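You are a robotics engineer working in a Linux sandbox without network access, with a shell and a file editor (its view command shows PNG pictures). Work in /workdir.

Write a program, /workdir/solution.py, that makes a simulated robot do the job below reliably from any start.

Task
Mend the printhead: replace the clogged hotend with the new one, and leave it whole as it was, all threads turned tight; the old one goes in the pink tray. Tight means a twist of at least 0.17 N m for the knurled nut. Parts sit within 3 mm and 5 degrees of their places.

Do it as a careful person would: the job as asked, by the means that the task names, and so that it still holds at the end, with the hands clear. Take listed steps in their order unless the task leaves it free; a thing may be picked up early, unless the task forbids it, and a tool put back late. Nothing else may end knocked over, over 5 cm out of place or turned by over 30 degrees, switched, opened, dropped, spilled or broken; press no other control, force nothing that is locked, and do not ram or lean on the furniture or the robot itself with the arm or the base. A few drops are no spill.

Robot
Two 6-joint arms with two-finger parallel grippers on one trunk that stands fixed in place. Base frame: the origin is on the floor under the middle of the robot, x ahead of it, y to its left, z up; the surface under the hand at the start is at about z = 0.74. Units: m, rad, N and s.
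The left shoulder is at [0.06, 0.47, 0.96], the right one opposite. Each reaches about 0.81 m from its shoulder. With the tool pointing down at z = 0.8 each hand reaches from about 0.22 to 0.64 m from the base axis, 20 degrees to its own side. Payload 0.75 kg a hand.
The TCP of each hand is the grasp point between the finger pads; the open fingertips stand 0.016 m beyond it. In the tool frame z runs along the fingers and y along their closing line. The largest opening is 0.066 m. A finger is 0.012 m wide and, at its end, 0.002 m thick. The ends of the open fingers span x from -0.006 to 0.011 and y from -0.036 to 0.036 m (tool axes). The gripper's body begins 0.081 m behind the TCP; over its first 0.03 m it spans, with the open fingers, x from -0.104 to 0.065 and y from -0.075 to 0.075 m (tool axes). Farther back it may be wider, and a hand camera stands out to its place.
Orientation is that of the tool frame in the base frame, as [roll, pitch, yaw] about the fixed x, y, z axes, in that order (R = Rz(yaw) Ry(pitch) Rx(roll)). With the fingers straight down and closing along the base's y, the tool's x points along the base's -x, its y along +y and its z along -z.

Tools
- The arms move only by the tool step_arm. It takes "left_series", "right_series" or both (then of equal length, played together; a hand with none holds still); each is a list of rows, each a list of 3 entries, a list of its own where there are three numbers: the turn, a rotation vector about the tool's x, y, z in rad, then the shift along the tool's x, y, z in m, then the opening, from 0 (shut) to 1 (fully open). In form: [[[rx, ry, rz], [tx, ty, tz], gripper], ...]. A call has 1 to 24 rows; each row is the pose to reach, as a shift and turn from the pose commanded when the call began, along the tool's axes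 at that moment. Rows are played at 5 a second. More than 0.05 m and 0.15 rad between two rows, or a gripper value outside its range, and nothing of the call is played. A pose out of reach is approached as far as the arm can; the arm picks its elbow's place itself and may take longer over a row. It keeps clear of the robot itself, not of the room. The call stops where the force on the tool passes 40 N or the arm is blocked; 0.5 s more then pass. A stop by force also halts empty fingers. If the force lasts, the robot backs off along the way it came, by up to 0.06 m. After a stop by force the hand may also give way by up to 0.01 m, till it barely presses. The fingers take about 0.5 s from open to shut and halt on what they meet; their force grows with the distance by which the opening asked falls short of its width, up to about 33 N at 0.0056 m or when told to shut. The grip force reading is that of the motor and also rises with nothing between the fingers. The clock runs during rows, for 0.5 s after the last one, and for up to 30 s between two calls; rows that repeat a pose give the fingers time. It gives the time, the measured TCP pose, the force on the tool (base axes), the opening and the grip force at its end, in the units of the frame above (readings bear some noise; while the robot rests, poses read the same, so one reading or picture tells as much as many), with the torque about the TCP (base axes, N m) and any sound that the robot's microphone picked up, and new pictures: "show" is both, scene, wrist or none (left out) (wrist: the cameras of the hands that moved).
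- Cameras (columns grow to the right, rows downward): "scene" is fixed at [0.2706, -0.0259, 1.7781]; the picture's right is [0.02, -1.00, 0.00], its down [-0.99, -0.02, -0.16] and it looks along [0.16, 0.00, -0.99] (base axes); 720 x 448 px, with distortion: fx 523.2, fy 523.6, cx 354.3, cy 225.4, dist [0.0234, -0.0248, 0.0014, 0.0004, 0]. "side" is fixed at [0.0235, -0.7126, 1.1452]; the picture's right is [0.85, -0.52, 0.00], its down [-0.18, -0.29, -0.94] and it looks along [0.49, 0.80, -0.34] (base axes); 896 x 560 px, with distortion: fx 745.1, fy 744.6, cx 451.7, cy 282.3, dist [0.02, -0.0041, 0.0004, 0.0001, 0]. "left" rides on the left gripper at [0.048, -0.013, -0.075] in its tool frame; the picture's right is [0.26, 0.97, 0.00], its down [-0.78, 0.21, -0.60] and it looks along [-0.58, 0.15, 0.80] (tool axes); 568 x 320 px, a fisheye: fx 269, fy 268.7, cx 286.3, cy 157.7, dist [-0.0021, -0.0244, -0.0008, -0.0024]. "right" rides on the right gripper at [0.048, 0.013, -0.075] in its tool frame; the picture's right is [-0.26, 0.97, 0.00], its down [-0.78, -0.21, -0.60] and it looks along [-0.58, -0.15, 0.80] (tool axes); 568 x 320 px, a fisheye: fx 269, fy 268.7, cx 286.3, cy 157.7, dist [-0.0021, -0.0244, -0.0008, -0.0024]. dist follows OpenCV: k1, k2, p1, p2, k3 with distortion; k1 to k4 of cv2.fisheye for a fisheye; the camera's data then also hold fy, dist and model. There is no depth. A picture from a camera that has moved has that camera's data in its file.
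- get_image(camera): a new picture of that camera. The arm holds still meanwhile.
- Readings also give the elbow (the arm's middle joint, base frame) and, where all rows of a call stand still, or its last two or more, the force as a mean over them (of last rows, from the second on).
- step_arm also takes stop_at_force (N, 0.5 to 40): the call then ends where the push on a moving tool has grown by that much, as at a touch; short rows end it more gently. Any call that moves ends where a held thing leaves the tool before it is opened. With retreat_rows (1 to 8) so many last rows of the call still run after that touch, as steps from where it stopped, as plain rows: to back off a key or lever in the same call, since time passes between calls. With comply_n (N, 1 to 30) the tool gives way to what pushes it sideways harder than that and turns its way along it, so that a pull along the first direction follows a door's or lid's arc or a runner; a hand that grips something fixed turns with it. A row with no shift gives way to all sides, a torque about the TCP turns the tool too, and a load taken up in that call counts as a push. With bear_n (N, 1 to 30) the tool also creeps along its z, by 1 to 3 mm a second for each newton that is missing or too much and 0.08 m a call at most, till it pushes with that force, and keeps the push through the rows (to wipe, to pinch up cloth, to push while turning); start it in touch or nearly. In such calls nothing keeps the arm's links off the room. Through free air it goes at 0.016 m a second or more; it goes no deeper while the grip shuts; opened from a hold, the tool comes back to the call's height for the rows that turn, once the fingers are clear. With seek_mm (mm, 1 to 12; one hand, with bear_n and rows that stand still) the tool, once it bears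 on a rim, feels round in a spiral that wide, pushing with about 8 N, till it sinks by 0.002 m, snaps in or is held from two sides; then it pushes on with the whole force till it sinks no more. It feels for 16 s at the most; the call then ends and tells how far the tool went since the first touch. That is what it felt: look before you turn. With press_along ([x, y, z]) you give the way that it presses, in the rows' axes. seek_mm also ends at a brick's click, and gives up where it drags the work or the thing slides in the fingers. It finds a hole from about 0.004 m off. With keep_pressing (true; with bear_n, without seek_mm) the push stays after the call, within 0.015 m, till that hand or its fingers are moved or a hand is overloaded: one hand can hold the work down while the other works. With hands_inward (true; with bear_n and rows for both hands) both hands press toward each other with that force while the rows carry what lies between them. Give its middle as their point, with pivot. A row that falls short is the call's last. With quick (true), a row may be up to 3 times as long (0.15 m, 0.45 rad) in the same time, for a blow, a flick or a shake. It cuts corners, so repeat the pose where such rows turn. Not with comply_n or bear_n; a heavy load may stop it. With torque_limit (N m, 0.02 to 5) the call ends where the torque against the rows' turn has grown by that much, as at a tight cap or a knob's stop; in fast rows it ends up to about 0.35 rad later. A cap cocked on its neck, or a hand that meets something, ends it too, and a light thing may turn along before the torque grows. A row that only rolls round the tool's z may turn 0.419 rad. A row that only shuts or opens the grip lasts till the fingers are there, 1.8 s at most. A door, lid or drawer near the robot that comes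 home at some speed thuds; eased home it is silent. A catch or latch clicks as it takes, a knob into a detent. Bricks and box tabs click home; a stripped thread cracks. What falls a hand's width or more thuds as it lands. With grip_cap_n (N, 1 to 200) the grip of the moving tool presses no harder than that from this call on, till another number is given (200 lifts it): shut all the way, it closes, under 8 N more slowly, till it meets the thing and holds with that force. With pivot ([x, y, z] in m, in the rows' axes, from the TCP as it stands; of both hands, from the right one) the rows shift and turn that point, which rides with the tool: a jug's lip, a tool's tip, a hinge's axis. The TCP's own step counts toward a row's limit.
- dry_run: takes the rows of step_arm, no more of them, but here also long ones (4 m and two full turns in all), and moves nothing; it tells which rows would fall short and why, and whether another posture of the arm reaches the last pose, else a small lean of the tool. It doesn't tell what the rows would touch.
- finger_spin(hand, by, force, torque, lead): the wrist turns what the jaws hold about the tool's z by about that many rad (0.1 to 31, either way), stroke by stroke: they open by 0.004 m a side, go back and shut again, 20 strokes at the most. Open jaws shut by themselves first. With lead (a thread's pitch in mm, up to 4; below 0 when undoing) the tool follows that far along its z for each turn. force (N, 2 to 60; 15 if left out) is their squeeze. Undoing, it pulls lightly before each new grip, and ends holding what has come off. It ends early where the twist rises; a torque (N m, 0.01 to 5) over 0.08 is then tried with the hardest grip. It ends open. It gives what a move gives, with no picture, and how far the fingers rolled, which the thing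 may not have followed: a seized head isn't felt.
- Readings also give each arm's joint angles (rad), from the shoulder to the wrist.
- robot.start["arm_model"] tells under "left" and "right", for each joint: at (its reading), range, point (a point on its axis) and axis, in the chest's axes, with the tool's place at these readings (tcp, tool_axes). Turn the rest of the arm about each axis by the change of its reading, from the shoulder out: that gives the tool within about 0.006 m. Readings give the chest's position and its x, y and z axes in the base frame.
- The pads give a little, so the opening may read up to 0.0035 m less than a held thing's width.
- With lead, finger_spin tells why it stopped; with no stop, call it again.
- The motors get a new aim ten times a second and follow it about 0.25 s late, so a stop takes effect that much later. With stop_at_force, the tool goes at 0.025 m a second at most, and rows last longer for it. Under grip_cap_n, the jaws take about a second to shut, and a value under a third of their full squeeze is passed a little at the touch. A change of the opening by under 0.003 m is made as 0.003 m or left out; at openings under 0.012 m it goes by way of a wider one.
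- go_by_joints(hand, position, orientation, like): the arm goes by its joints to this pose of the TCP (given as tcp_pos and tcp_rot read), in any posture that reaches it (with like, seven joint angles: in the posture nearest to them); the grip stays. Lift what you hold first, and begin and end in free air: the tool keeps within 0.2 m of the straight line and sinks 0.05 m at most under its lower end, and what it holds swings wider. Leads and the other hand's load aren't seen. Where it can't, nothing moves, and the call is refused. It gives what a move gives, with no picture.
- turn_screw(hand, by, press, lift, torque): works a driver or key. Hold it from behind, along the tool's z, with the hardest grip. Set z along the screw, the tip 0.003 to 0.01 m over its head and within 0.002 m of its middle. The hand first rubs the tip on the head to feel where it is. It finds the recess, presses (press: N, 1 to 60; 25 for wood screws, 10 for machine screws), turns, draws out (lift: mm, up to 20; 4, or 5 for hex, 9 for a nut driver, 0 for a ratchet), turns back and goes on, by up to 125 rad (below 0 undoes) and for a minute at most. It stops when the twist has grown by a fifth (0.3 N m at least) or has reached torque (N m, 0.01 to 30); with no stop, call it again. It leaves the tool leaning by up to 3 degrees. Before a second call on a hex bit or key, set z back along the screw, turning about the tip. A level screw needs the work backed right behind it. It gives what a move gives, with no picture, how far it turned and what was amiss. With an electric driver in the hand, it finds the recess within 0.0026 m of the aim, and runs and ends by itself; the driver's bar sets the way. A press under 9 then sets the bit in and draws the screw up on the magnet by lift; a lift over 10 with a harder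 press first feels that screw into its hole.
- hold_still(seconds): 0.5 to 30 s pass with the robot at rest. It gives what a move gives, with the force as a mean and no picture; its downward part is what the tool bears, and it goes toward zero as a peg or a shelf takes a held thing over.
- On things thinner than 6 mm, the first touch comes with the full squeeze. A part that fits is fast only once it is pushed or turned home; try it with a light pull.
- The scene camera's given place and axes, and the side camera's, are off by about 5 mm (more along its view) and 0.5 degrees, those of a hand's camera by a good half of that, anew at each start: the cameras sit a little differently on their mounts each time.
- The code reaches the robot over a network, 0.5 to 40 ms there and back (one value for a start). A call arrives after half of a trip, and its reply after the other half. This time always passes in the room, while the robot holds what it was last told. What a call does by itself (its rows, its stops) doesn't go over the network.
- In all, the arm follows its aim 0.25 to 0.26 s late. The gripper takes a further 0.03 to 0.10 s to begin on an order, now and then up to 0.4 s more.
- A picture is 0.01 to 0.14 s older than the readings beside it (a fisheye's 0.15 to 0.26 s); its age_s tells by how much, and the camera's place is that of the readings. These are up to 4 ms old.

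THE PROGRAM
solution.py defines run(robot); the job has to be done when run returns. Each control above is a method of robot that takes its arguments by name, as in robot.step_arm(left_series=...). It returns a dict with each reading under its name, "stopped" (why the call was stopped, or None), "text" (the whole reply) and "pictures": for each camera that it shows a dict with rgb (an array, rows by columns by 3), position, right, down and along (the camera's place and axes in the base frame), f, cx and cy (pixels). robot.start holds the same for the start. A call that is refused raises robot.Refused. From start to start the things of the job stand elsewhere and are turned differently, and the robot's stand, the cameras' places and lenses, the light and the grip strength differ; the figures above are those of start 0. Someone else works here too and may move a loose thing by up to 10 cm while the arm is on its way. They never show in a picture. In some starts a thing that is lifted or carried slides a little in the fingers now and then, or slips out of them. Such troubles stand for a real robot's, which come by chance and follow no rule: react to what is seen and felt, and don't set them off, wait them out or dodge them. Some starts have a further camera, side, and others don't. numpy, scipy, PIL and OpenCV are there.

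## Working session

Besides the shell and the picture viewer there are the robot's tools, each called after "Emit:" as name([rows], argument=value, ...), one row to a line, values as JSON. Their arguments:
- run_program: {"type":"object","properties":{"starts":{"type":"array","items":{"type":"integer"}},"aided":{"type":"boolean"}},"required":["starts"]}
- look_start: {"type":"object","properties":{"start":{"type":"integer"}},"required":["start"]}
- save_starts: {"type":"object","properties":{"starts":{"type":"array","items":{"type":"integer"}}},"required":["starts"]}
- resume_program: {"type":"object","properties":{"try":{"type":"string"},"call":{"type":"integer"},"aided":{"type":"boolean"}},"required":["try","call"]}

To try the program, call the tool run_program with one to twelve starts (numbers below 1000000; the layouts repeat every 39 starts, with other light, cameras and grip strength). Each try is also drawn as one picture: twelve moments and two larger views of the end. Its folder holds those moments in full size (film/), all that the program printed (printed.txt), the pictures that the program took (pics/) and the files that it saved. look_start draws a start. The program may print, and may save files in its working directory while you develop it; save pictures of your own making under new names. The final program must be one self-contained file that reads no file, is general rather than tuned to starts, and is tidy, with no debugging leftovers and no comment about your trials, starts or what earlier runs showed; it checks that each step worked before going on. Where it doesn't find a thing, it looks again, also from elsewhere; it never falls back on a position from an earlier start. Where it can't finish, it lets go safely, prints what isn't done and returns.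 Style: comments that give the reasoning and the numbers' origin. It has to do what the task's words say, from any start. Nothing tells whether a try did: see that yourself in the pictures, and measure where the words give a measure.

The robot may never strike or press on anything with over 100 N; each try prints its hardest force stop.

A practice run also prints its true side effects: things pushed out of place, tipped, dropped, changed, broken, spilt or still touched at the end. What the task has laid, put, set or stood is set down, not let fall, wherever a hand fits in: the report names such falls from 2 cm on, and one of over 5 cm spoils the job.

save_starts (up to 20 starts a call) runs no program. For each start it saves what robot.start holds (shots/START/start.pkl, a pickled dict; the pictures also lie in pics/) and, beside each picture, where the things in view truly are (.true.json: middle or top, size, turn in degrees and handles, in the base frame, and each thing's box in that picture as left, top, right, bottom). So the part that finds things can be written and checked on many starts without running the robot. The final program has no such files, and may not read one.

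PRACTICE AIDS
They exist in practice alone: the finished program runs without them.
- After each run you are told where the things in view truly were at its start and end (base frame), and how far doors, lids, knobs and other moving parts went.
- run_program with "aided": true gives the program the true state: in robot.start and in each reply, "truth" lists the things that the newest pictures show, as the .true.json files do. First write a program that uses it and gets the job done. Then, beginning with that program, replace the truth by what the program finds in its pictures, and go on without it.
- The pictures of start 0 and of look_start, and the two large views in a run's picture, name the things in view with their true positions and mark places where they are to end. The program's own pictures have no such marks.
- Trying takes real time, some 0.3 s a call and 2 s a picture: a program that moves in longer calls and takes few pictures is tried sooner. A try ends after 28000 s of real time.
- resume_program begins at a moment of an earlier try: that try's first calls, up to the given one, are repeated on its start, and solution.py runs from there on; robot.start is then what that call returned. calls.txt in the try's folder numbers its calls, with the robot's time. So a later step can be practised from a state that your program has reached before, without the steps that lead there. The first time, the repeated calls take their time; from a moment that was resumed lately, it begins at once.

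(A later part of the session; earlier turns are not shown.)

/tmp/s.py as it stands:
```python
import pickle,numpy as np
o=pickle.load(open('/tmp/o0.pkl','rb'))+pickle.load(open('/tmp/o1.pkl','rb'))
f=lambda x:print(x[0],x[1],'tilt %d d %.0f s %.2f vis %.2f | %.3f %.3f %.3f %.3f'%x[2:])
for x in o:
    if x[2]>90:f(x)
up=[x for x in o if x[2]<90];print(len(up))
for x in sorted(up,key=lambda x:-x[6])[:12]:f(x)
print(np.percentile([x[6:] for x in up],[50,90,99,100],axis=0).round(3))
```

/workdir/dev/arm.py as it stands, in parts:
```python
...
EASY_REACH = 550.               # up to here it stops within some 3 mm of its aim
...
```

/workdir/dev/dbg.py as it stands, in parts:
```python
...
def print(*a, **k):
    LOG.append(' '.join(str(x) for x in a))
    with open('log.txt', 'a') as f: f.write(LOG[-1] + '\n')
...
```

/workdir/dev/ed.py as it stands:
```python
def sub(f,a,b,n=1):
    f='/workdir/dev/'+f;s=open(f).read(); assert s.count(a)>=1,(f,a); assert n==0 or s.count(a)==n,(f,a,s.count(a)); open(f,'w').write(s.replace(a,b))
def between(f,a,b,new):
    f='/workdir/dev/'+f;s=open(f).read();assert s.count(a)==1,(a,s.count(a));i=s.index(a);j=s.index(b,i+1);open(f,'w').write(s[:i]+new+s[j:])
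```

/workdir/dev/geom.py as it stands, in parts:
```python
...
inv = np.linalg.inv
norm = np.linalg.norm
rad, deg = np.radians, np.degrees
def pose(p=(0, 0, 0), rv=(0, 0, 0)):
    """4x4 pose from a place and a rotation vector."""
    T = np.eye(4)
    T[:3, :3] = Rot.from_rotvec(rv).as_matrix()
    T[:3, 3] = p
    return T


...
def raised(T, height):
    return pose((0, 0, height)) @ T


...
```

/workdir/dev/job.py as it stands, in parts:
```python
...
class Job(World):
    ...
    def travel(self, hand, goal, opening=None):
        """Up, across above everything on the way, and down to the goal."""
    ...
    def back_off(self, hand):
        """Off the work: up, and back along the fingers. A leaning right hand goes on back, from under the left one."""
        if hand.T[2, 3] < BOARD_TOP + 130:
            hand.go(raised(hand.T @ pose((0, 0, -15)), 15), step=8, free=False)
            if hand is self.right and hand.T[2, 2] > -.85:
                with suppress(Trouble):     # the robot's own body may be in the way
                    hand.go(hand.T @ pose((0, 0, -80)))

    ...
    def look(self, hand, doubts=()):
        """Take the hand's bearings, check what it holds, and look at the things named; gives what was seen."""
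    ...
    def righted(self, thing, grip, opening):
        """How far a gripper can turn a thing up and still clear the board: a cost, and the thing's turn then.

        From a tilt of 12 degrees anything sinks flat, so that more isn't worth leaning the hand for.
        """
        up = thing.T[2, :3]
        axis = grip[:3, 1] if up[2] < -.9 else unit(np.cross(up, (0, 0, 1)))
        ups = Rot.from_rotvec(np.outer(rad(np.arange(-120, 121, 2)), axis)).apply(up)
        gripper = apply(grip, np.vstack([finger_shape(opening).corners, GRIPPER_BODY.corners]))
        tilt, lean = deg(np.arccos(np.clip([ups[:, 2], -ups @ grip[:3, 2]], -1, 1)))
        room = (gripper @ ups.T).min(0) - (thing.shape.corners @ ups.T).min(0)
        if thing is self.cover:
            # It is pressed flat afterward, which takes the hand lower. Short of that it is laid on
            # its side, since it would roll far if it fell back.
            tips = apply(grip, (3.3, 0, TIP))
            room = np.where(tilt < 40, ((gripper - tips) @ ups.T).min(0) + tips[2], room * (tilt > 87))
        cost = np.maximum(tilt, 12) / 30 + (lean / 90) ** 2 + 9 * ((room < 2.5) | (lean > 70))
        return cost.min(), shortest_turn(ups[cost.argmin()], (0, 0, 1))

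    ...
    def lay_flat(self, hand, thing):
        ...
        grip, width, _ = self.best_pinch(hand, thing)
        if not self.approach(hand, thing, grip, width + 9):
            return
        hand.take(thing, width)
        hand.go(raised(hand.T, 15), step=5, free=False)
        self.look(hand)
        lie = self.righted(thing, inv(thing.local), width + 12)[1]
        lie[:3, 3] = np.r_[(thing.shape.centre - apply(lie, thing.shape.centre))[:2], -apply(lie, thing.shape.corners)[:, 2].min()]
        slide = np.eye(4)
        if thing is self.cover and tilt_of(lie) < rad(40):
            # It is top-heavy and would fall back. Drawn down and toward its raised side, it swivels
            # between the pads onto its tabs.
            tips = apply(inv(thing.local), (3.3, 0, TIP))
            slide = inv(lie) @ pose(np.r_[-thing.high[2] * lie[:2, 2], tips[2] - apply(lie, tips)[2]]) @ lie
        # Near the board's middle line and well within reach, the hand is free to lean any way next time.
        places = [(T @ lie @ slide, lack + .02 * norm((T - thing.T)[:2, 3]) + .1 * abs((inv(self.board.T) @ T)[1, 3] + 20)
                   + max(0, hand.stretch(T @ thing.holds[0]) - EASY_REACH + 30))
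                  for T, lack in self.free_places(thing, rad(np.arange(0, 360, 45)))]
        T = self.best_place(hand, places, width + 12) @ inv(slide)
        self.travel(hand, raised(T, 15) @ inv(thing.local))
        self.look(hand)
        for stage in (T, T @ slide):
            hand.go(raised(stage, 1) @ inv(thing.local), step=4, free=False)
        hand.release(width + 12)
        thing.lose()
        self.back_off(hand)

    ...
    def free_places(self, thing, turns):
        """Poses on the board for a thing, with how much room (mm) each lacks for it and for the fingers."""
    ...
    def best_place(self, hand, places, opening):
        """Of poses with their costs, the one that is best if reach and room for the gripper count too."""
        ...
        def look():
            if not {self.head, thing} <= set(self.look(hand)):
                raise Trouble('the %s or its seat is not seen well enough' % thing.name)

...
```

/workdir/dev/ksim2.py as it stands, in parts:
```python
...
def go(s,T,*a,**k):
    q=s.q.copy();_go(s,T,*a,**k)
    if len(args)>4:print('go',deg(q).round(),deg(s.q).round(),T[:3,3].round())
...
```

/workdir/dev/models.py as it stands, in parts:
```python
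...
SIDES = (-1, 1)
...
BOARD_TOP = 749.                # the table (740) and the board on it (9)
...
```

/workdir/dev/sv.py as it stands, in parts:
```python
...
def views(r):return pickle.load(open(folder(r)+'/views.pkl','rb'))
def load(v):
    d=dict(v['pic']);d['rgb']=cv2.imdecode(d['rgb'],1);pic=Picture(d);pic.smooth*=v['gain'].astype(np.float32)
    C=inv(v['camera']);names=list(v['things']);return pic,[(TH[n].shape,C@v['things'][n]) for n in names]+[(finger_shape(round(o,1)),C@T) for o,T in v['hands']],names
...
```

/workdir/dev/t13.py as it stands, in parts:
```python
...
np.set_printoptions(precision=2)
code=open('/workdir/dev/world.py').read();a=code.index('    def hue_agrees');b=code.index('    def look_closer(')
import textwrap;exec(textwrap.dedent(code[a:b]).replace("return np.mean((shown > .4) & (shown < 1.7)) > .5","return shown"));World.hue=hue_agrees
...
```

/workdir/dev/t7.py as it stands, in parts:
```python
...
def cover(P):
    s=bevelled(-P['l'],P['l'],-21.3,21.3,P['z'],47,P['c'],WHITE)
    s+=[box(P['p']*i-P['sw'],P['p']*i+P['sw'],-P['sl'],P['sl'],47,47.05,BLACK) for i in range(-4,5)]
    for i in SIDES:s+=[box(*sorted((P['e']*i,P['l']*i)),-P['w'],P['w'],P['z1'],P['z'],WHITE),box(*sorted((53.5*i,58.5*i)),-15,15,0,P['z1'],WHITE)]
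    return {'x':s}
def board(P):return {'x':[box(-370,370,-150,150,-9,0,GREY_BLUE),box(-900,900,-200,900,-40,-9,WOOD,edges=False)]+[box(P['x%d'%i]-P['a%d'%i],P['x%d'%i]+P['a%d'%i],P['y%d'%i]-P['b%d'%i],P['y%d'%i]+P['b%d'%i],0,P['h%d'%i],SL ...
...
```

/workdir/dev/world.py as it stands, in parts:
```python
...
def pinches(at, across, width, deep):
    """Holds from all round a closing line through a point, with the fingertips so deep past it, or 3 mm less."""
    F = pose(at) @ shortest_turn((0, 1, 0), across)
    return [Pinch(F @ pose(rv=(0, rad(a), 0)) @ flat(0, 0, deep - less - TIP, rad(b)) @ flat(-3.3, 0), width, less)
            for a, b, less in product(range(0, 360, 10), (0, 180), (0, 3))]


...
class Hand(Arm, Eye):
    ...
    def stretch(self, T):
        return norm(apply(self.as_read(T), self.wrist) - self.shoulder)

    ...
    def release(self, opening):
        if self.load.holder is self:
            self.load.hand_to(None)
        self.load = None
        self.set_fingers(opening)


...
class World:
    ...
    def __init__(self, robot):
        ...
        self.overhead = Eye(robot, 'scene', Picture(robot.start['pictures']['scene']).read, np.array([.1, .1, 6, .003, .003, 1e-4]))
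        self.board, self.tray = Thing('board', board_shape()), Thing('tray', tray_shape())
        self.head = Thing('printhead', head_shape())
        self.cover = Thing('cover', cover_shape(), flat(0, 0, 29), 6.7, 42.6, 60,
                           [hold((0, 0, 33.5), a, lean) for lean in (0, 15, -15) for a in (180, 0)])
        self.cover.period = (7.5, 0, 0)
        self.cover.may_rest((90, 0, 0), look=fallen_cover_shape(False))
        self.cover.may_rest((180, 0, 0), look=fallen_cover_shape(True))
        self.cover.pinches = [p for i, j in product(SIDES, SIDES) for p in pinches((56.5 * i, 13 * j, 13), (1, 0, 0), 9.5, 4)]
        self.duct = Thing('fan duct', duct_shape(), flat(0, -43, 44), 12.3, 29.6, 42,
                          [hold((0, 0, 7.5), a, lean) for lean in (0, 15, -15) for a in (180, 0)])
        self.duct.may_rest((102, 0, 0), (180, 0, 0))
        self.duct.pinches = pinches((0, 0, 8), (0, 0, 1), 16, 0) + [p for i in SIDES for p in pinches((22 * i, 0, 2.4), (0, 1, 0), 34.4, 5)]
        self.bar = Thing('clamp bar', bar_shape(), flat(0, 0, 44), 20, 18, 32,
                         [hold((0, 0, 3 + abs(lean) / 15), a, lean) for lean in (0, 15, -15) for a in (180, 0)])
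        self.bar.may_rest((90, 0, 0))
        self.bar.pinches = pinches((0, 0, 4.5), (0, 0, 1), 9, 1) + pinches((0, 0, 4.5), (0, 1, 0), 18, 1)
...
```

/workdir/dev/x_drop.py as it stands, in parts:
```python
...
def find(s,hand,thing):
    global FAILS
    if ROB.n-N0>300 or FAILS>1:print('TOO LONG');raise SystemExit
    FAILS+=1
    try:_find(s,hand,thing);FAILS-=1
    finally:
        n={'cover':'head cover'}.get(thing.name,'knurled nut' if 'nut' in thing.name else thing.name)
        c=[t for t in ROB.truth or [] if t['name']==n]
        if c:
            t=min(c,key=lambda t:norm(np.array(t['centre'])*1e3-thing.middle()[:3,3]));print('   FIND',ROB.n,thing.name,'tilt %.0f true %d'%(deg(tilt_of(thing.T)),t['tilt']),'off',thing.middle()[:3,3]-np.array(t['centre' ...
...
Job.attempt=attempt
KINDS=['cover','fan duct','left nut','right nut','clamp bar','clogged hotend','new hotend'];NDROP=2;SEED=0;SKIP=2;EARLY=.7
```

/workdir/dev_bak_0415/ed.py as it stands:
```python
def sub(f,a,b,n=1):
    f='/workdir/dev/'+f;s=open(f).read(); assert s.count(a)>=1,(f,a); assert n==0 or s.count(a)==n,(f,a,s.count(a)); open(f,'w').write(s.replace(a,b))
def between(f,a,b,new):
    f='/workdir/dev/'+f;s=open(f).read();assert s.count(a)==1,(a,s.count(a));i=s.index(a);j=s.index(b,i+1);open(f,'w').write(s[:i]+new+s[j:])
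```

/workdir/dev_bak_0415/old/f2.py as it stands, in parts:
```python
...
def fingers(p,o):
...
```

```bash
cd /workdir; for s in 512 514 516 517 518 519; do echo "--- $s"; grep 'DROP \|FIND\|pinch\|!!' runs/041_start$s/log.txt | cut -c1-150 | head -24; done
```

```text
--- 512
   FIND 9 new hotend tilt 6 true 0 off [-2.9 -2.5  2.7] at [-227.  -98.   11.]
DROP 41 cover [-30.3  15.9  82.3]
  43 !! the cover slipped out of the fingers 
   FIND 48 cover tilt 161 true 159 off [ 2.3 -4.1 -2.1] at [-56.  65.  42.]
  48 pinch cover 3.53 160.81 87.22
   FIND 77 cover tilt 90 true 90 off [-3.5 -2.2  0.2] at [-311.  -24.   21.]
  77 pinch cover 1.41 90.01 34.00
   FIND 86 cover tilt 180 true 90 off [12.6  5.4  2.6] at [-321.  -13.   24.]
  86 pinch cover 3.46 180.01 88.01
   FIND 92 cover tilt 86 true 90 off [-2.  -1.4  0. ] at [-313.  -28.   21.]
  92 pinch cover 1.40 85.87 33.87
   FIND 101 cover tilt 180 true 90 off [11.5  6.1  2.6] at [-322.  -15.   24.]
  101 pinch cover 3.46 180.01 88.01
   FIND 107 cover tilt 85 true 90 off [-3.  -2.4  2.9] at [-312.  -30.   24.]
  107 pinch cover 1.43 85.23 35.23
   FIND 117 cover tilt 180 true 90 off [11.7  5.9  2.6] at [-321.  -16.   24.]
  117 pinch cover 3.46 180.01 88.01
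  120 !! the cover does not come to lie flat 
  127 pinch cover 1.40 86.17 34.16
   FIND 137 cover tilt 90 true 90 off [-3.4 -2.1  0.2] at [-312.  -30.   21.]
  137 pinch cover 1.41 90.01 34.00
   FIND 147 cover tilt 180 true 90 off [11.7  6.1  2.6] at [-322.  -13.   24.]
  147 pinch cover 3.46 180.01 88.01
   FIND 153 cover tilt 86 true 90 off [-2.4 -1.7  0.9] at [-313.  -27.   22.]
--- 514
   FIND 9 new hotend tilt 5 true 1 off [-0.4 -3.7 -1. ] at [-161. -105.    8.]
DROP 40 cover [-5.1  0.2 83.3]
  42 !! the cover slipped out of the fingers 
   FIND 53 cover tilt 90 true 90 off [-0.  -5.8  0.2] at [-36. 123.  21.]
  53 pinch cover 1.46 90.01 22.00
   FIND 77 cover tilt 90 true 80 off [-1.3 -5.3 -3.8] at [-169.   -8.   21.]
  77 pinch cover 1.41 90.01 34.00
   FIND 102 cover tilt 90 true 90 off [ 0.4 -4.1  0.2] at [-264.  -21.   21.]
  102 pinch cover 1.41 90.01 34.00
   FIND 124 cover tilt 90 true 90 off [ 0.5 -3.9  0.2] at [-275.  -22.   21.]
  124 pinch cover 1.41 90.01 34.00
   FIND 133 cover tilt 90 true 90 off [ 1.7 -4.   0.2] at [-275.  -21.   21.]
  133 pinch cover 1.41 90.01 34.00
   FIND 155 cover tilt 87 true 90 off [ 0.4 -4.8 -0.3] at [-288.  -22.   21.]
  155 pinch cover 1.42 87.05 35.05
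   FIND 177 cover tilt 90 true 90 off [ 1.3 -4.1  0.2] at [-326.  -21.   21.]
  177 pinch cover 1.41 90.01 34.00
  194 !! the cover does not come to lie flat 
   FIND 200 cover tilt 90 true 90 off [ 1.3 -3.8  0.2] at [-286.  -21.   21.]
  200 pinch cover 1.41 90.01 34.00
   FIND 222 cover tilt 90 true 90 off [ 1.5 -3.8  0.2] at [-330.  -21.   21.]
  222 pinch cover 1.41 90.01 34.00
   FIND 241 cover tilt 87 true 90 off [-0.1 -3.6  1.6] at [-316.  -21.   23.]
  241 pinch cover 1.43 87.31 35.30
--- 516
   FIND 9 new hotend tilt 12 true 7 off [ 4.1 14.2  0.6] at [-210.  -99.   12.]
DROP 43 cover [-55.8  24.   81. ]
  45 !! the cover slipped out of the fingers 
   FIND 51 cover tilt 180 true 180 off [ 6.8 15.1 -0.4] at [-69. 113.  24.]
  51 pinch cover 3.52 180.01 88.01
   FIND 73 cover tilt 90 true 90 off [ 4.7 15.3  0.2] at [-294.  -19.   21.]
  73 pinch cover 1.41 90.01 34.00
   FIND 104 cover tilt 90 true 90 off [ 4.7 14.1  0.2] at [-296.  -24.   21.]
  104 pinch cover 1.41 90.01 34.00
   FIND 128 cover tilt 91 true 90 off [ 3.8 15.4  3.2] at [-309.  -24.   24.]
  128 pinch cover 1.42 90.60 34.59
   FIND 182 cover tilt 32 true 90 off [ 5.4 39.5  3.2] at [-336.  -21.   24.]
  182 !! the cover was not found 
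   FIND 196 cover tilt 86 true 90 off [  2.4 -16.7   6.7] at [-283.  -27.   28.]
  196 pinch cover 1.40 86.22 34.22
  202 pinch cover 1.39 87.53 33.52
  211 !! the fingers closed to 0 mm on the cover 
   FIND 221 cover tilt 90 true 90 off [ 3.9 15.2  2.2] at [-314.  -23.   23.]
  221 pinch cover 1.44 89.58 35.58
   FIND 250 cover tilt 88 true 90 off [-39.8  -9.9   1.9] at [-310.  -70.   23.]
  250 pinch cover 1.40 87.87 33.87
  258 !! the fingers closed to 0 mm on the cover 
   FIND 272 cover tilt 88 true 90 off [-48.3 -11.3   3.8] at [-309.  -78.   25.]
  272 pinch cover 1.44 87.56 35.55
--- 517
   FIND 9 new hotend tilt 15 true 14 off [ 1.8 -0.5  0.3] at [-181.    6.   12.]
DROP 38 cover [-87.8 -22.9  84.7]
  40 !! the cover slipped out of the fingers 
   FIND 45 cover tilt 85 true 180 off [  93.  -101.4   34.5] at [-11. -25.  59.]
  45 pinch cover 1.57 85.28 25.27
  48 pinch cover 3.33 162.24 87.41
  52 pinch cover 3.46 180.01 88.01
   FIND 71 cover tilt 90 true 90 off [ 0.5 -0.8  0.2] at [-250.   60.   21.]
  71 pinch cover 1.41 90.01 34.00
   FIND 94 cover tilt 88 true 90 off [-0.8  0.3 -0.3] at [-323.   58.   26.]
  94 pinch cover 1.44 87.62 35.61
   FIND 116 cover tilt 93 true 90 off [-1.1  1.3  1.9] at [-336.   53.   27.]
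  116 pinch cover 1.43 92.54 34.54
   FIND 136 cover tilt 1 true 0 off [-0.4 -0.8  0. ] at [-358.   63.   24.]
DROP 163 fan duct [-26.5 -71.5  79.6]
  165 !! the fan duct slipped out of the fingers 
   FIND 170 fan duct tilt 180 true 180 off [ 1.4 -2.8  0.1] at [ -29. -116.    8.]
  170 pinch fan duct 3.09 180.01 70.01
   FIND 194 fan duct tilt 0 true 0 off [ 3.1 -1.5  0.1] at [  16. -120.    8.]
--- 518
   FIND 9 new hotend tilt 10 true 11 off [ 5.3  7.3 -1.7] at [-160.   42.   12.]
DROP 45 cover [-88.9 -16.7  87.6]
  47 !! the cover slipped out of the fingers 
   FIND 63 cover tilt 90 true 90 off [3.3 6.9 0.2] at [-88. -75.  21.]
  63 pinch cover 1.41 90.01 34.00
   FIND 105 cover tilt 90 true 90 off [3.8 5.  0.2] at [-83. -75.  21.]
  105 !! the cover was not found 
   FIND 115 cover tilt 89 true 90 off [1.  5.6 5.2] at [-88. -77.  26.]
  115 pinch cover 1.44 89.40 35.39
   FIND 143 cover tilt 90 true 90 off [-0.2  7.1  0.2] at [-295. -123.   21.]
  143 pinch cover 1.41 90.01 34.00
   FIND 170 cover tilt 0 true 0 off [ 3.3  7.9 -0.5] at [-303.  -96.   24.]
DROP 200 fan duct [-122.7   23.7   78.6]
  202 !! the fan duct slipped out of the fingers 
   FIND 207 fan duct tilt 102 true 100 off [5.1 6.5 0.1] at [-124.    1.   16.]
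  207 pinch fan duct 4.97 102.01 40.00
   FIND 221 fan duct tilt 180 true 50 off [10.9  7.6 -9.9] at [-123.   22.    8.]
   FIND 228 fan duct tilt 180 true 50 off [11.5  8.  -9.9] at [-123.   22.    8.]
  228 pinch fan duct 4.56 180.01 90.01
   FIND 248 fan duct tilt 47 true 50 off [4.4 7.  0.5] at [-122.   15.   19.]
  248 pinch fan duct 4.71 46.85 40.85
  254 !! the left arm was stopped: stopped in row 7 (left hand): the force on the tool passed its limit at 40 N (the readings are from after the stop)
  259 pinch fan duct 1.93 54.81 42.81
--- 519
   FIND 9 new hotend tilt 14 true 17 off [-0.6  1.8 -0.7] at [-209. -114.   10.]
DROP 40 cover [-79.9  35.1  81. ]
  42 !! the cover slipped out of the fingers 
   FIND 48 cover tilt 180 true 180 off [ 3.4  2.3 -0.4] at [-82. 116.  24.]
  48 pinch cover 3.46 180.01 88.01
   FIND 70 cover tilt 90 true 90 off [0.3 2.6 0.2] at [-289.  -21.   21.]
  70 pinch cover 1.41 90.01 34.00
   FIND 80 cover tilt 90 true 90 off [1.7 2.2 0.2] at [-290.  -17.   21.]
  80 pinch cover 1.41 90.01 34.00
   FIND 105 cover tilt 90 true 90 off [1.  3.  0.2] at [-303.  -17.   21.]
  105 pinch cover 1.41 90.01 34.00
   FIND 125 cover tilt 87 true 90 off [2.  3.4 2.2] at [-327.   -5.   23.]
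  125 pinch cover 1.43 87.12 35.11
   FIND 148 cover tilt 90 true 90 off [0.4 3.4 0.2] at [-288.  -20.   21.]
  148 pinch cover 1.41 90.01 34.00
   FIND 168 cover tilt 0 true 0 off [ 1.5  2.6 -0.5] at [-337.  -19.   24.]
DROP 195 fan duct [ -2.9 -40.2  76.5]
  197 !! the fan duct slipped out of the fingers 
   FIND 202 fan duct tilt 111 true 48 off [-13.9   1.2  -5.9] at [-11. -42.  48.]
  202 pinch fan duct 1.64 111.22 37.22
   FIND 215 fan duct tilt 113 true 35 off [-15.2   2.1  -7. ] at [ -3. -44.  47.]
  215 pinch fan duct 1.64 112.96 36.95
  220 pinch fan duct 1.62 106.99 36.99
  224 pinch fan duct 6.67 170.45 74.55
```

```bash
cd /workdir; awk '/FIND 77/,/FIND 102/' runs/041_start514/log.txt | grep -v "^    [0-9]" | cut -c1-170; python3 - <<'E'
import pickle,numpy as np
V=pickle.load(open('/workdir/runs/041_start514/views.pkl','rb'))
for v in V:
    if 76<=v['n']<=135:
        c=[t for t in v['truth'] if t['name']=='head cover']
        T=v['things'].get('cover')
        print(v['n'],v['eye'],'true',(np.round(np.array(c[0]['centre'])*1e3),c[0]['tilt'],c[0]['yaw']) if c else None,'est tilt',None if T is None else round(np.degrees(np.arccos(T[2,2]))),'open %.0f'%v['hands'][0][0],'lean %.0f'%np.degrees(np.arccos(-v['hands'][0][1][2,2])),v['hands'][0][1][:3,3].round())
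E
grep -n "def cover_shape" -A32 dev/models.py
```

```text
   FIND 77 cover tilt 90 true 80 off [-1.3 -5.3 -3.8] at [-169.   -8.   21.]
  77 pinch cover 1.41 90.01 34.00
  85 settle 3 [-5.3  1.9 -5.4  2.7 -1.3 -4.8] [ 0.1 -0.9  1.7 -0.7  0.  -0.1]
  88 place cover 1.92 [-293.7  -12.5   -1.1   20.4   10.6   88.9]
  102 found cover 0.69 1 [-284.7  -16.2   21.2   73.9   61.5   61.5]
  102 seat cover [-286.9  -16.3   -7.8   73.9   61.6   61.6]
   FIND 102 cover tilt 90 true 90 off [ 0.4 -4.1  0.2] at [-264.  -21.   21.]
77 left true (array([418., 253., 774.]), 80, 83.0) est tilt 90 open 66 lean 0 [373. 264. 853.]
80 left true (array([418., 253., 774.]), 80, 83.0) est tilt 85 open 19 lean 10 [405. 189. 842.]
82 left true (array([418., 253., 774.]), 80, 83.0) est tilt 84 open 19 lean 5 [395. 192. 794.]
88 left true (array([418., 254., 789.]), 80, 83.0) est tilt 71 open 9 lean 7 [388. 194. 799.]
94 left true (array([405., 358., 803.]), 31, -11.0) est tilt 23 open 9 lean 45 [356. 389. 799.]
102 left true (array([406., 346., 770.]), 90, -12.0) est tilt 90 open 66 lean 1 [391. 371. 853.]
105 left true (array([406., 346., 770.]), 90, -12.0) est tilt 90 open 19 lean 10 [352. 358. 843.]
107 left true (array([406., 346., 770.]), 90, -12.0) est tilt 92 open 19 lean 11 [355. 364. 796.]
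112 left true (array([404., 347., 784.]), 90, -12.0) est tilt 89 open 9 lean 12 [353. 365. 809.]
116 left true (array([404., 370., 796.]), 31, -2.0) est tilt 30 open 9 lean 47 [350. 395. 801.]
124 left true (array([406., 357., 770.]), 90, -3.0) est tilt 90 open 66 lean 1 [386. 388. 856.]
127 left true (array([406., 357., 770.]), 90, -3.0) est tilt 91 open 18 lean 10 [351. 359. 843.]
129 left true (array([406., 357., 770.]), 90, -3.0) est tilt 89 open 18 lean 11 [353. 365. 797.]
133 left true (array([406., 357., 770.]), 90, -3.0) est tilt 90 open 66 lean 1 [384. 367. 852.]
97:def cover_shape():
98-    solids = bevelled(-61.2, 61.2, -21.2, 21.2, 26.5, 47, .8, WHITE)
99-    solids += [box(7.5 * i - 1.06, 7.5 * i + 1.06, -12.9, 12.9, 47, 47.05, BLACK) for i in range(-4, 5)]
100-    for i in SIDES:
101-        solids += [box(*sorted((51.7 * i, 61.2 * i)), -20.6, 20.6, 6.5, 26.5, WHITE),
102-                   box(*sorted((53.5 * i, 58.5 * i)), -15, 15, 0, 6.5, WHITE)]
103-    return Shape(solids)
104-
105-
106-def fallen_cover_shape(upside_down):
107-    """The cover is a trough. Once it has fallen over, only the faces that point up are bright."""
108-    solids = [box(-61.2, 61.2, -21.2, 21.2, 44, 47, DULL)]
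109-    if not upside_down:
110-        solids += [box(-51.7, 51.7, -21, 18.4, 26.5, 44, HOLLOW), box(-61.2, 61.2, 21.2, 21.3, 26.5, 47, WHITE)]
111-    for i in SIDES:
112-        skirt = (-51.7, 51.7, *sorted((18.4 * i, 21 * i)), 26.5, 44)
113-        leg, tab = (*sorted((51.7 * i, 61.2 * i)), -20.6, 20.6, 6.5, 44), (*sorted((53.5 * i, 58.5 * i)), -15, 15, 0, 6.5)
114-        for x0, x1, y0, y1, z0, z1 in [leg, tab] + [skirt] * upside_down:
115-            bright = (x0, x1, y0, y1, z0 - .1, z0) if upside_down else (x0, x1, y1, y1 + .1, z0, min(z1, 26.5))
116-            solids += [box(x0, x1, y0, y1, z0, z1, DULL), box(*bright, WHITE)]
117-    return Shape(solids)
118-
119-
120-@lru_cache(None)
121-def finger_shape(opening):
122-    """Both fingers in the tool frame: two wedges with a round knuckle, and the linkage as a blind."""
123-    solids = []
124-    for s in SIDES:
125-        def wedge(back, front, z0, z1, **more):
126-            a, b = (rect(x0, x1, *sorted((s * (y0 + opening / 2), s * (y1 + opening / 2)))) for x0, x1, y0, y1 in (back, front))
127-            return Solid(a, z0, z1, SHADE, top=b, **more)
128-        solids += [wedge((-20.3, 19.3, 5.45, 24.6), (-1.6, 8.3, .47, 1.95), -38, TIP),
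129-                   wedge((-31.4, 0, 8.4, 22), (-20.3, 0, 5.45, 22), -70, -38),
```

```bash
cd /workdir; python3 - <<'E'
exec(open('/workdir/dev/ed.py').read())
between('job.py',"        slide = np.eye(4)\n","        hand.release(width + 12)","""        # Near the board's middle line and well within reach, the hand is free to lean any way next time.
        places = [(T @ lie, lack + .02 * norm((T - thing.T)[:2, 3]) + .1 * abs((inv(self.board.T) @ T)[1, 3] + 20)
                   + max(0, hand.stretch(T @ thing.holds[0]) - EASY_REACH + 30))
                  for T, lack in self.free_places(thing, rad(np.arange(0, 360, 45)))]
        T = self.best_place(hand, places, width + 12)
        self.travel(hand, raised(T, 15) @ inv(thing.local))
        self.look(hand)
        hand.go(raised(T, 1) @ inv(thing.local), step=4, free=False)
""")
between('job.py',"            # It is pressed flat afterward","        cost = np.maximum(tilt, 12)","""            # It is top-heavy: let go at over 25 degrees, it would fall back and roll far.
            room *= (tilt < 20) | (tilt > 87)
""")
sub('job.py','''        """Off the work: up, and back along the fingers. A leaning right hand goes on back, from under the left one."""
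        if hand.T[2, 3] < BOARD_TOP + 130:
            hand.go(raised(hand.T @ pose((0, 0, -15)), 15), step=8, free=False)
''','''        """Off the work: back along the fingers, and up. A leaning right hand goes on back, from under the left one."""
        if hand.T[2, 3] < BOARD_TOP + 130:
            back = hand.T @ pose((0, 0, -18))
            for T in (back, raised(back, 12)):
                hand.go(T, step=8, free=False)
''')
sub('world.py',"""        self.cover.pinches = [p for i, j in product(SIDES, SIDES) for p in pinches((56.5 * i, 13 * j, 13), (1, 0, 0), 9.5, 4)]""",
"""        # Only at a leg's lower corner does the inner finger get past the skirt at a steep angle.
        self.cover.pinches = [p for i, j in product(SIDES, SIDES) for p in pinches((56.5 * i, 15.5 * j, 10), (1, 0, 0), 9.5, 3)]""")
E
dev/build; dev/par ksim2.py "[32,33,34,35,36,37]" v cover; grep -n "def finger_shape" -A16 dev/models.py
```

```text
32 cover 90 [-221.   87.] ok ['88>90', '14>0'] 2s | place cover 1.8 [-274.  -20.   20.   68.   68.   70.] ; place cover 0.1 [-276.  -20.    4.   11.   11.   90.] | 
32 cover 180 [-194.  -19.] ok ['88>90', '14>0'] 2s | place cover 1.1 [-274.  -20.   20.   68.   68.   70.] ; place cover 0.1 [-276.  -20.    4.   11.   11.   90.] | 
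34 cover 90 [-233.   41.] ok ['14>0'] 1s | place cover 1.2 [-256.  -20.    4.   11.   11.   90.] | 
34 cover 180 [-153.   93.] ok ['88>90', '14>0'] 2s | place cover 3.0 [-274.  -20.   20.   68.   68.   70.] ; place cover 0.1 [-276.  -20.    4.   11.   11.   90.] | 
36 cover 90 [-207.   90.] ok ['14>0'] 1s | place cover 2.7 [-256.  -20.    4.   11.   11.   90.] | 
36 cover 180 [-132.  -48.] ok ['88>90', '14>0'] 3s | place cover 1.8 [-154.  -20.   20.   68.   68.   70.] ; place cover 1.5 [-170.  -26.    4.   -0.   22.  179.] | load hits left nut 1 lay_flat:1590/travel:1328 lean 32 z 132 q [ 52.  30.  88. -27.  81. 111.] tcp [388. 201. 881.]
33 cover 90 [-147.  108.] ok ['14>0'] 1s | place cover 3.3 [-256.  -20.    4.   11.   11.   90.] | 
33 cover 180 [-254.   61.] ok ['88>90', '14>0'] 2s | place cover 1.6 [-226.  -20.   20.  -68.  -68.   70.] ; place cover 0.5 [-256.  -20.    4.  -11.   11.  -90.] | 
35 cover 90 [-215.  -57.] ok ['14>0'] 1s | place cover 1.4 [-256.  -20.    4.   11.   11.   90.] | 
35 cover 180 [-198.   -4.] ok ['88>90', '14>0'] 2s | place cover 1.1 [-274.  -20.   20.   68.   68.   70.] ; place cover 0.1 [-270.  -14.    4.   14.   -0.    0.] | left hits board -1 near:1404/travel:1326 lean 46 z 78 q [ -5.  47.  74.  -4. 105.  -5.] tcp [431. 516. 827.]
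37 cover 90 [-251.    7.] ok ['12>0'] 1s | place cover 0.1 [-265.  -20.    3.    9.    9.   90.] | 
37 cover 180 [-130.  -58.] ok ['88>90', '14>0'] 2s | place cover 2.0 [-154.  -20.   20.   68.   68.   70.] ; place cover 1.7 [-136.  -20.    4.   11.   11.   90.] | 
121:def finger_shape(opening):
122-    """Both fingers in the tool frame: two wedges with a round knuckle, and the linkage as a blind."""
123-    solids = []
124-    for s in SIDES:
125-        def wedge(back, front, z0, z1, **more):
126-            a, b = (rect(x0, x1, *sorted((s * (y0 + opening / 2), s * (y1 + opening / 2)))) for x0, x1, y0, y1 in (back, front))
127-            return Solid(a, z0, z1, SHADE, top=b, **more)
128-        solids += [wedge((-20.3, 19.3, 5.45, 24.6), (-1.6, 8.3, .47, 1.95), -38, TIP),
129-                   wedge((-31.4, 0, 8.4, 22), (-20.3, 0, 5.45, 22), -70, -38),
130-                   Solid(ring(19.2, 50.7, 8.64, 18), *sorted((s * 6.5, s * 26)), SHADE,
131-                         place=pose((0, s * opening / 2, 0), (-np.pi / 2, 0, 0))),
132-                   wedge((-32, 36, 10, 27), (-18, 16, 6, 24), -85, -36, edges=False),
133-                   wedge((10, 38, 9, 27), (10, 26.8, 6.5, 26), -85, -50.7, edges=False)]
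134-    return Shape(solids)
135-
136-
137-# The gripper's rail, its camera, and the paddle on the side away from the camera.
```

```bash
cd /workdir; sed -i 's/ROB.n-N0>300/ROB.n-N0>LONG/; s/NDROP=2;/NDROP=2;LONG=150;/' dev/x_drop.py; dev/build "$(cat dev/x_drop.py)
KINDS=['cover','fan duct'];SKIP=1;LAST=2"
```

```text
(no output)
```

Emit:
run_program(starts=[512,514,516,519], aided=true)

```text
start 512: the program ran to its end; ended at 611 s after 164 calls; force stops 0; side effects: none; picture: runs/042_start512/film.png
truly, at the start (base frame, m): printhead middle [0.461, 0.078, 0.781], turned -93.0 degrees; new hotend middle [0.375, 0.309, 0.757], turned 122.0 degrees; fan duct middle [0.413, 0.08, 0.801], turned -93.0 degrees; head cover middle [0.456, 0.078, 0.802], turned -93.0 degrees; clogged hotend middle [0.438, 0.079, 0.785], turned -93.0 degrees; pink tray top [0.362, -0.187, 0.753], turned -93.0 degrees; scrap tray middle [0.362, -0.187, 0.759], turned -93.0 degrees; print head kit board middle [0.456, 0.078, 0.748], turned -93.0 degrees
truly, at the end (base frame, m): printhead middle [0.461, 0.078, 0.781], turned -93.0 degrees; new hotend middle [0.375, 0.309, 0.757], turned 122.0 degrees; clamp bar middle [0.456, 0.078, 0.798], turned -93.0 degrees; fan duct middle [0.413, 0.08, 0.801], turned -93.0 degrees; knurled nut middle [0.458, 0.112, 0.81], turned -93.0 degrees; knurled nut middle [0.454, 0.044, 0.81], turned -93.0 degrees; head cover middle [0.498, 0.144, 0.794], turned -100.0 degrees; clogged hotend middle [0.438, 0.079, 0.785], turned -93.0 degrees; pink tray top [0.362, -0.187, 0.753], turned -93.0 degrees; print head kit board middle [0.456, 0.078, 0.748], turned -93.0 degrees; print head leaflet middle [0.753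, 0.107, 0.873], turned -93.0 degrees; scrap tray middle [0.362, -0.187, 0.759], turned -93.0 degrees
== 2 call 9 t 27 cpu 31: take the cover off | TOO LONG | troubles 6

start 514: the program ran to its end; ended at 162 s after 68 calls; force stops 0; side effects: none; picture: runs/042_start514/film.png
truly, at the start (base frame, m): printhead middle [0.422, 0.084, 0.781], turned -92.0 degrees; new hotend middle [0.319, 0.247, 0.758], turned 178.0 degrees; fan duct middle [0.374, 0.086, 0.801], turned -92.0 degrees; head cover middle [0.417, 0.085, 0.802], turned -92.0 degrees; clogged hotend middle [0.399, 0.085, 0.785], turned -92.0 degrees; pink tray top [0.327, -0.183, 0.753], turned -92.0 degrees; scrap tray middle [0.327, -0.183, 0.759], turned -92.0 degrees; print head kit board middle [0.417, 0.085, 0.748], turned -92.0 degrees
truly, at the end (base frame, m): printhead middle [0.422, 0.084, 0.781], turned -92.0 degrees; new hotend middle [0.319, 0.247, 0.758], turned 178.0 degrees; clamp bar middle [0.417, 0.085, 0.798], turned -92.0 degrees; fan duct middle [0.374, 0.086, 0.801], turned -92.0 degrees; knurled nut middle [0.418, 0.119, 0.81], turned -92.0 degrees; knurled nut middle [0.415, 0.051, 0.81], turned -92.0 degrees; head cover middle [0.401, 0.255, 0.773], turned -91.0 degrees; clogged hotend middle [0.399, 0.085, 0.785], turned -92.0 degrees; pink tray top [0.327, -0.183, 0.753], turned -92.0 degrees; print head kit board middle [0.417, 0.085, 0.748], turned -92.0 degrees; print head leaflet middle [0.736, 0.072, 0.873], turned -82.0 degrees; scrap tray middle [0.327, -0.183, 0.759], turned -92.0 degrees
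== finished call 68 t 162 cpu 79 |  | troubles 1

start 516: the program ran to its end; ended at 367 s after 164 calls; force stops 0; side effects: none; picture: runs/042_start516/film.png
truly, at the start (base frame, m): printhead middle [0.476, 0.111, 0.781], turned -88.0 degrees; new hotend middle [0.366, 0.315, 0.76], turned -45.0 degrees; clamp bar middle [0.471, 0.111, 0.798], turned -88.0 degrees; fan duct middle [0.428, 0.109, 0.801], turned -88.0 degrees; head cover middle [0.471, 0.111, 0.802], turned -88.0 degrees; clogged hotend middle [0.453, 0.11, 0.785], turned -88.0 degrees; pink tray top [0.403, -0.163, 0.753], turned -88.0 degrees; print head kit board middle [0.471, 0.111, 0.748], turned -88.0 degrees; scrap tray middle [0.403, -0.163, 0.759], turned -88.0 degrees
truly, at the end (base frame, m): printhead middle [0.476, 0.111, 0.781], turned -88.0 degrees; new hotend middle [0.366, 0.315, 0.76], turned -45.0 degrees; clamp bar middle [0.471, 0.111, 0.798], turned -88.0 degrees; fan duct middle [0.428, 0.109, 0.801], turned -88.0 degrees; knurled nut middle [0.47, 0.145, 0.81], turned -87.0 degrees; knurled nut middle [0.473, 0.077, 0.81], turned -87.0 degrees; head cover middle [0.44, 0.398, 0.773], turned -44.0 degrees; clogged hotend middle [0.453, 0.11, 0.785], turned -88.0 degrees; pink tray top [0.403, -0.163, 0.753], turned -88.0 degrees; print head kit board middle [0.471, 0.111, 0.748], turned -88.0 degrees; print head leaflet middle [0.796, 0.173, 0.873], turned -102.0 degrees; scrap tray middle [0.403, -0.163, 0.759], turned -88.0 degrees
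== finished call 164 t 367 cpu 158 |  | troubles 2

start 519: the program ran to its end; ended at 159 s after 67 calls; force stops 0; side effects: none; picture: runs/042_start519/film.png
truly, at the start (base frame, m): printhead middle [0.418, 0.08, 0.781], turned -89.0 degrees; new hotend middle [0.295, 0.283, 0.76], turned -69.0 degrees; fan duct middle [0.37, 0.079, 0.801], turned -89.0 degrees; head cover middle [0.413, 0.08, 0.802], turned -89.0 degrees; clogged hotend middle [0.395, 0.08, 0.785], turned -89.0 degrees; pink tray top [0.34, -0.192, 0.753], turned -89.0 degrees; scrap tray middle [0.34, -0.192, 0.759], turned -89.0 degrees; print head kit board middle [0.413, 0.08, 0.748], turned -89.0 degrees
truly, at the end (base frame, m): printhead middle [0.418, 0.08, 0.781], turned -89.0 degrees; new hotend middle [0.294, 0.283, 0.76], turned -69.0 degrees; clamp bar middle [0.413, 0.08, 0.798], turned -89.0 degrees; fan duct middle [0.37, 0.079, 0.801], turned -89.0 degrees; knurled nut middle [0.412, 0.114, 0.81], turned -89.0 degrees; knurled nut middle [0.414, 0.046, 0.81], turned -89.0 degrees; head cover middle [0.388, 0.248, 0.773], turned -92.0 degrees; clogged hotend middle [0.395, 0.08, 0.785], turned -89.0 degrees; pink tray top [0.34, -0.192, 0.753], turned -89.0 degrees; print head kit board middle [0.413, 0.08, 0.748], turned -89.0 degrees; scrap tray middle [0.34, -0.192, 0.759], turned -89.0 degrees; print head leaflet middle [0.744, 0.061, 0.873], turned -75.0 degrees
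== finished call 67 t 159 cpu 79 |  | troubles 1
```

```bash
cd /workdir; for s in 512 514 516 519; do echo "--- $s"; grep 'DROP \|FIND\|pinch\|!!' runs/042_start$s/log.txt | cut -c1-150 | head -16; done
```

```text
--- 512
   FIND 9 new hotend tilt 8 true 0 off [-3.1 -2.4  2.9] at [-228.  -98.   11.]
DROP 42 cover [-31.4  15.8  81.6]
  44 !! the cover slipped out of the fingers 
   FIND 50 cover tilt 90 true 92 off [ 49.3 -29.6 -23.8] at [-25.  82.  21.]
  50 pinch cover 0.84 90.01 14.00
  56 pinch cover 1.31 90.46 18.45
  59 pinch cover 1.98 91.39 17.38
   FIND 69 cover tilt 90 true 92 off [ 41.2 -11.3 -23.8] at [-42.  73.  21.]
  69 pinch cover 0.84 90.01 14.00
  78 !! the fingers closed to 0 mm on the cover 
   FIND 86 cover tilt 91 true 92 off [26.5 -7.4  1.9] at [-44.  58.  47.]
  86 pinch cover 0.90 90.89 12.89
  94 !! the fingers closed to 0 mm on the cover 
   FIND 100 cover tilt 90 true 92 off [25.6 -9.1  3.1] at [-43.  57.  48.]
  100 pinch cover 0.86 90.00 11.99
  110 !! the fingers closed to 0 mm on the cover 
--- 514
   FIND 9 new hotend tilt 6 true 1 off [-0.5 -3.6 -0.4] at [-161. -105.    9.]
DROP 41 cover [-31.   10.4  83.8]
  43 !! the cover slipped out of the fingers 
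   FIND 50 cover tilt 31 true 28 off [-3.2 -5.3  6.8] at [-42.  -5.  55.]
--- 516
   FIND 9 new hotend tilt 7 true 7 off [ 5.  13.8 -0.5] at [-209.  -99.   11.]
DROP 44 cover [-57.9  23.5  82.3]
  46 !! the cover slipped out of the fingers 
   FIND 53 cover tilt 180 true 180 off [ 7.  14.3 -0.4] at [-71. 108.  24.]
  53 pinch cover 3.46 180.01 88.01
   FIND 77 cover tilt 92 true 90 off [ 3.9 15.6  3.2] at [-293.  -32.   24.]
  77 pinch cover 0.86 92.22 14.21
   FIND 106 cover tilt 90 true 90 off [ 4.9 14.7  0.2] at [-278.  -23.   21.]
  106 pinch cover 0.84 90.01 14.00
  117 !! the cover slipped out of the fingers 
   FIND 124 cover tilt 90 true 90 off [ 3.6 15.1  0.2] at [-248.  -41.   21.]
  124 pinch cover 0.84 90.01 14.00
   FIND 147 cover tilt 0 true 0 off [ 5.3 15.5 -0.5] at [-296.  -11.   24.]
--- 519
   FIND 9 new hotend tilt 15 true 17 off [-0.5  1.6 -0.7] at [-209. -115.   10.]
DROP 41 cover [-3.6  0.8 82.8]
  43 !! the cover slipped out of the fingers 
   FIND 49 cover tilt 0 true 0 off [3.9 1.9 0.2] at [-2.  2. 59.]
```

```bash
cd /workdir; cat > /tmp/cv.py <<'E'
import pickle,numpy as np,sys
V=pickle.load(open('/workdir/runs/%s/views.pkl'%sys.argv[1],'rb'))
for v in V:
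    if int(sys.argv[2])<=v['n']<=int(sys.argv[3]):
        c=[t for t in v['truth'] if t['name']=='head cover']
        T=v['things'].get('cover')
        print(v['n'],v['eye'],'true',(np.round(np.array(c[0]['centre'])*1e3),c[0]['tilt'],c[0]['yaw']) if c else None,'est',None if T is None else ((T@[0,0,23.5,1])[:3].round(),round(np.degrees(np.arccos(T[2,2])))),'open %.1f'%v['hands'][0][0],'lean %.0f'%np.degrees(np.arccos(-v['hands'][0][1][2,2])),v['hands'][0][1][:3,3].round())
E
python3 /tmp/cv.py 042_start516 76 148; python3 dev/sv.py 42,516 "[82,88,96,106,111,135]" 1 3
```

```text
77 left true (array([430., 399., 770.]), 90, -43.0) est (array([434., 415., 773.]), 92) open 65.5 lean 0 [367. 407. 855.]
80 left true (array([430., 399., 770.]), 90, -43.0) est (array([437., 415., 766.]), 89) open 19.0 lean 32 [383. 436. 847.]
82 left true (array([430., 399., 770.]), 90, -43.0) est (array([436., 417., 767.]), 90) open 19.0 lean 30 [405. 462. 790.]
87 left true (array([429., 400., 789.]), 90, -44.0) est (array([436., 418., 787.]), 91) open 9.0 lean 30 [403. 465. 808.]
91 left true (array([436., 418., 796.]), 14, 0.0) est (array([442., 431., 792.]), 11) open 9.0 lean 47 [385. 457. 790.]
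98 left true (array([436., 385., 770.]), 90, 1.0) est None open 66.0 lean 1 [419. 433. 854.]
100 scene true (array([436., 385., 770.]), 90, 1.0) est None open 66.0 lean 0 [ 329.  483. 1000.]
102 left true (array([436., 385., 770.]), 90, 1.0) est None open 66.0 lean 1 [368. 406. 855.]
104 left true (array([436., 385., 770.]), 90, 1.0) est None open 66.0 lean 0 [508. 411. 854.]
106 left true (array([436., 385., 770.]), 90, 1.0) est (array([441., 400., 770.]), 90) open 66.0 lean 0 [381. 275. 854.]
109 left true (array([436., 385., 770.]), 90, 1.0) est (array([442., 401., 770.]), 93) open 18.7 lean 30 [386. 383. 842.]
111 left true (array([436., 385., 770.]), 90, 1.0) est (array([440., 401., 770.]), 94) open 18.7 lean 33 [386. 406. 799.]
115 left true (array([437., 385., 785.]), 90, 0.0) est (array([443., 402., 785.]), 95) open 9.0 lean 34 [387. 409. 813.]
122 left true (array([422., 355., 770.]), 90, -75.0) est None open 66.0 lean 1 [440. 156. 911.]
124 left true (array([422., 355., 770.]), 90, -75.0) est (array([426., 370., 770.]), 90) open 66.0 lean 0 [370. 396. 853.]
127 left true (array([422., 355., 770.]), 90, -75.0) est (array([428., 370., 767.]), 90) open 19.0 lean 30 [396. 422. 841.]
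129 left true (array([422., 355., 770.]), 90, -75.0) est (array([427., 372., 768.]), 90) open 19.0 lean 30 [422. 426. 795.]
135 left true (array([422., 354., 786.]), 90, -75.0) est (array([428., 370., 783.]), 90) open 9.0 lean 30 [423. 427. 809.]
139 left true (array([441., 398., 794.]), 12, -44.0) est (array([442., 413., 791.]), 12) open 9.0 lean 48 [420. 471. 788.]
147 left true (array([447., 403., 773.]), 0, -44.0) est (array([452., 419., 772.]), 0) open 66.0 lean 1 [421. 416. 856.]
```

```bash
cd /workdir; python3 /tmp/cv.py 042_start512 49 110;  python3 dev/sv.py 42,512 "[50,86,89,91]" 1 2
```

```text
50 left true (array([492., 125., 794.]), 92, -99.0) est (array([541.,  95., 770.]), 90) open 66.0 lean 0 [455. 121. 853.]
53 left true (array([492., 125., 794.]), 92, -99.0) est (array([474.,  75., 807.]), 9) open 18.0 lean 30 [517. 147. 843.]
56 left true (array([492., 125., 794.]), 92, -99.0) est (array([491., 117., 783.]), 90) open 59.8 lean 8 [473.  89. 878.]
59 left true (array([492., 125., 794.]), 92, -99.0) est (array([493., 121., 792.]), 91) open 18.4 lean 10 [504. 177. 855.]
62 left true (array([492., 125., 794.]), 92, -99.0) est (array([492., 121., 792.]), 91) open 18.4 lean 23 [490.  94. 881.]
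64 left true (array([492., 125., 794.]), 92, -99.0) est (array([492., 119., 791.]), 90) open 18.4 lean 24 [481.  79. 841.]
69 left true (array([491., 124., 794.]), 92, -98.0) est (array([532., 113., 770.]), 90) open 66.0 lean 0 [473. 134. 856.]
72 left true (array([491., 124., 794.]), 92, -98.0) est (array([535., 115., 774.]), 91) open 19.0 lean 30 [512. 167. 843.]
74 left true (array([491., 124., 794.]), 92, -98.0) est (array([538., 115., 779.]), 93) open 19.0 lean 31 [533. 175. 800.]
83 left true (array([491., 124., 794.]), 92, -98.0) est None open 66.0 lean 0 [424. 111. 913.]
86 left true (array([491., 124., 794.]), 92, -98.0) est (array([517., 117., 796.]), 91) open 66.0 lean 10 [505. 140. 848.]
90 left true (array([491., 124., 794.]), 92, -98.0) est (array([517., 116., 795.]), 92) open 18.0 lean 39 [500.  97. 884.]
92 left true (array([491., 124., 794.]), 92, -98.0) est (array([517., 116., 795.]), 93) open 18.0 lean 40 [520.  76. 845.]
98 left true (array([491., 124., 794.]), 92, -98.0) est None open 66.0 lean 0 [423. 108. 913.]
100 left true (array([491., 124., 794.]), 92, -98.0) est (array([517., 115., 797.]), 90) open 66.0 lean 0 [499. 132. 854.]
104 left true (array([491., 124., 794.]), 92, -98.0) est (array([516., 116., 796.]), 92) open 18.4 lean 37 [500.  90. 884.]
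106 left true (array([491., 124., 794.]), 92, -98.0) est (array([518., 116., 793.]), 91) open 18.4 lean 40 [519.  74. 847.]
```

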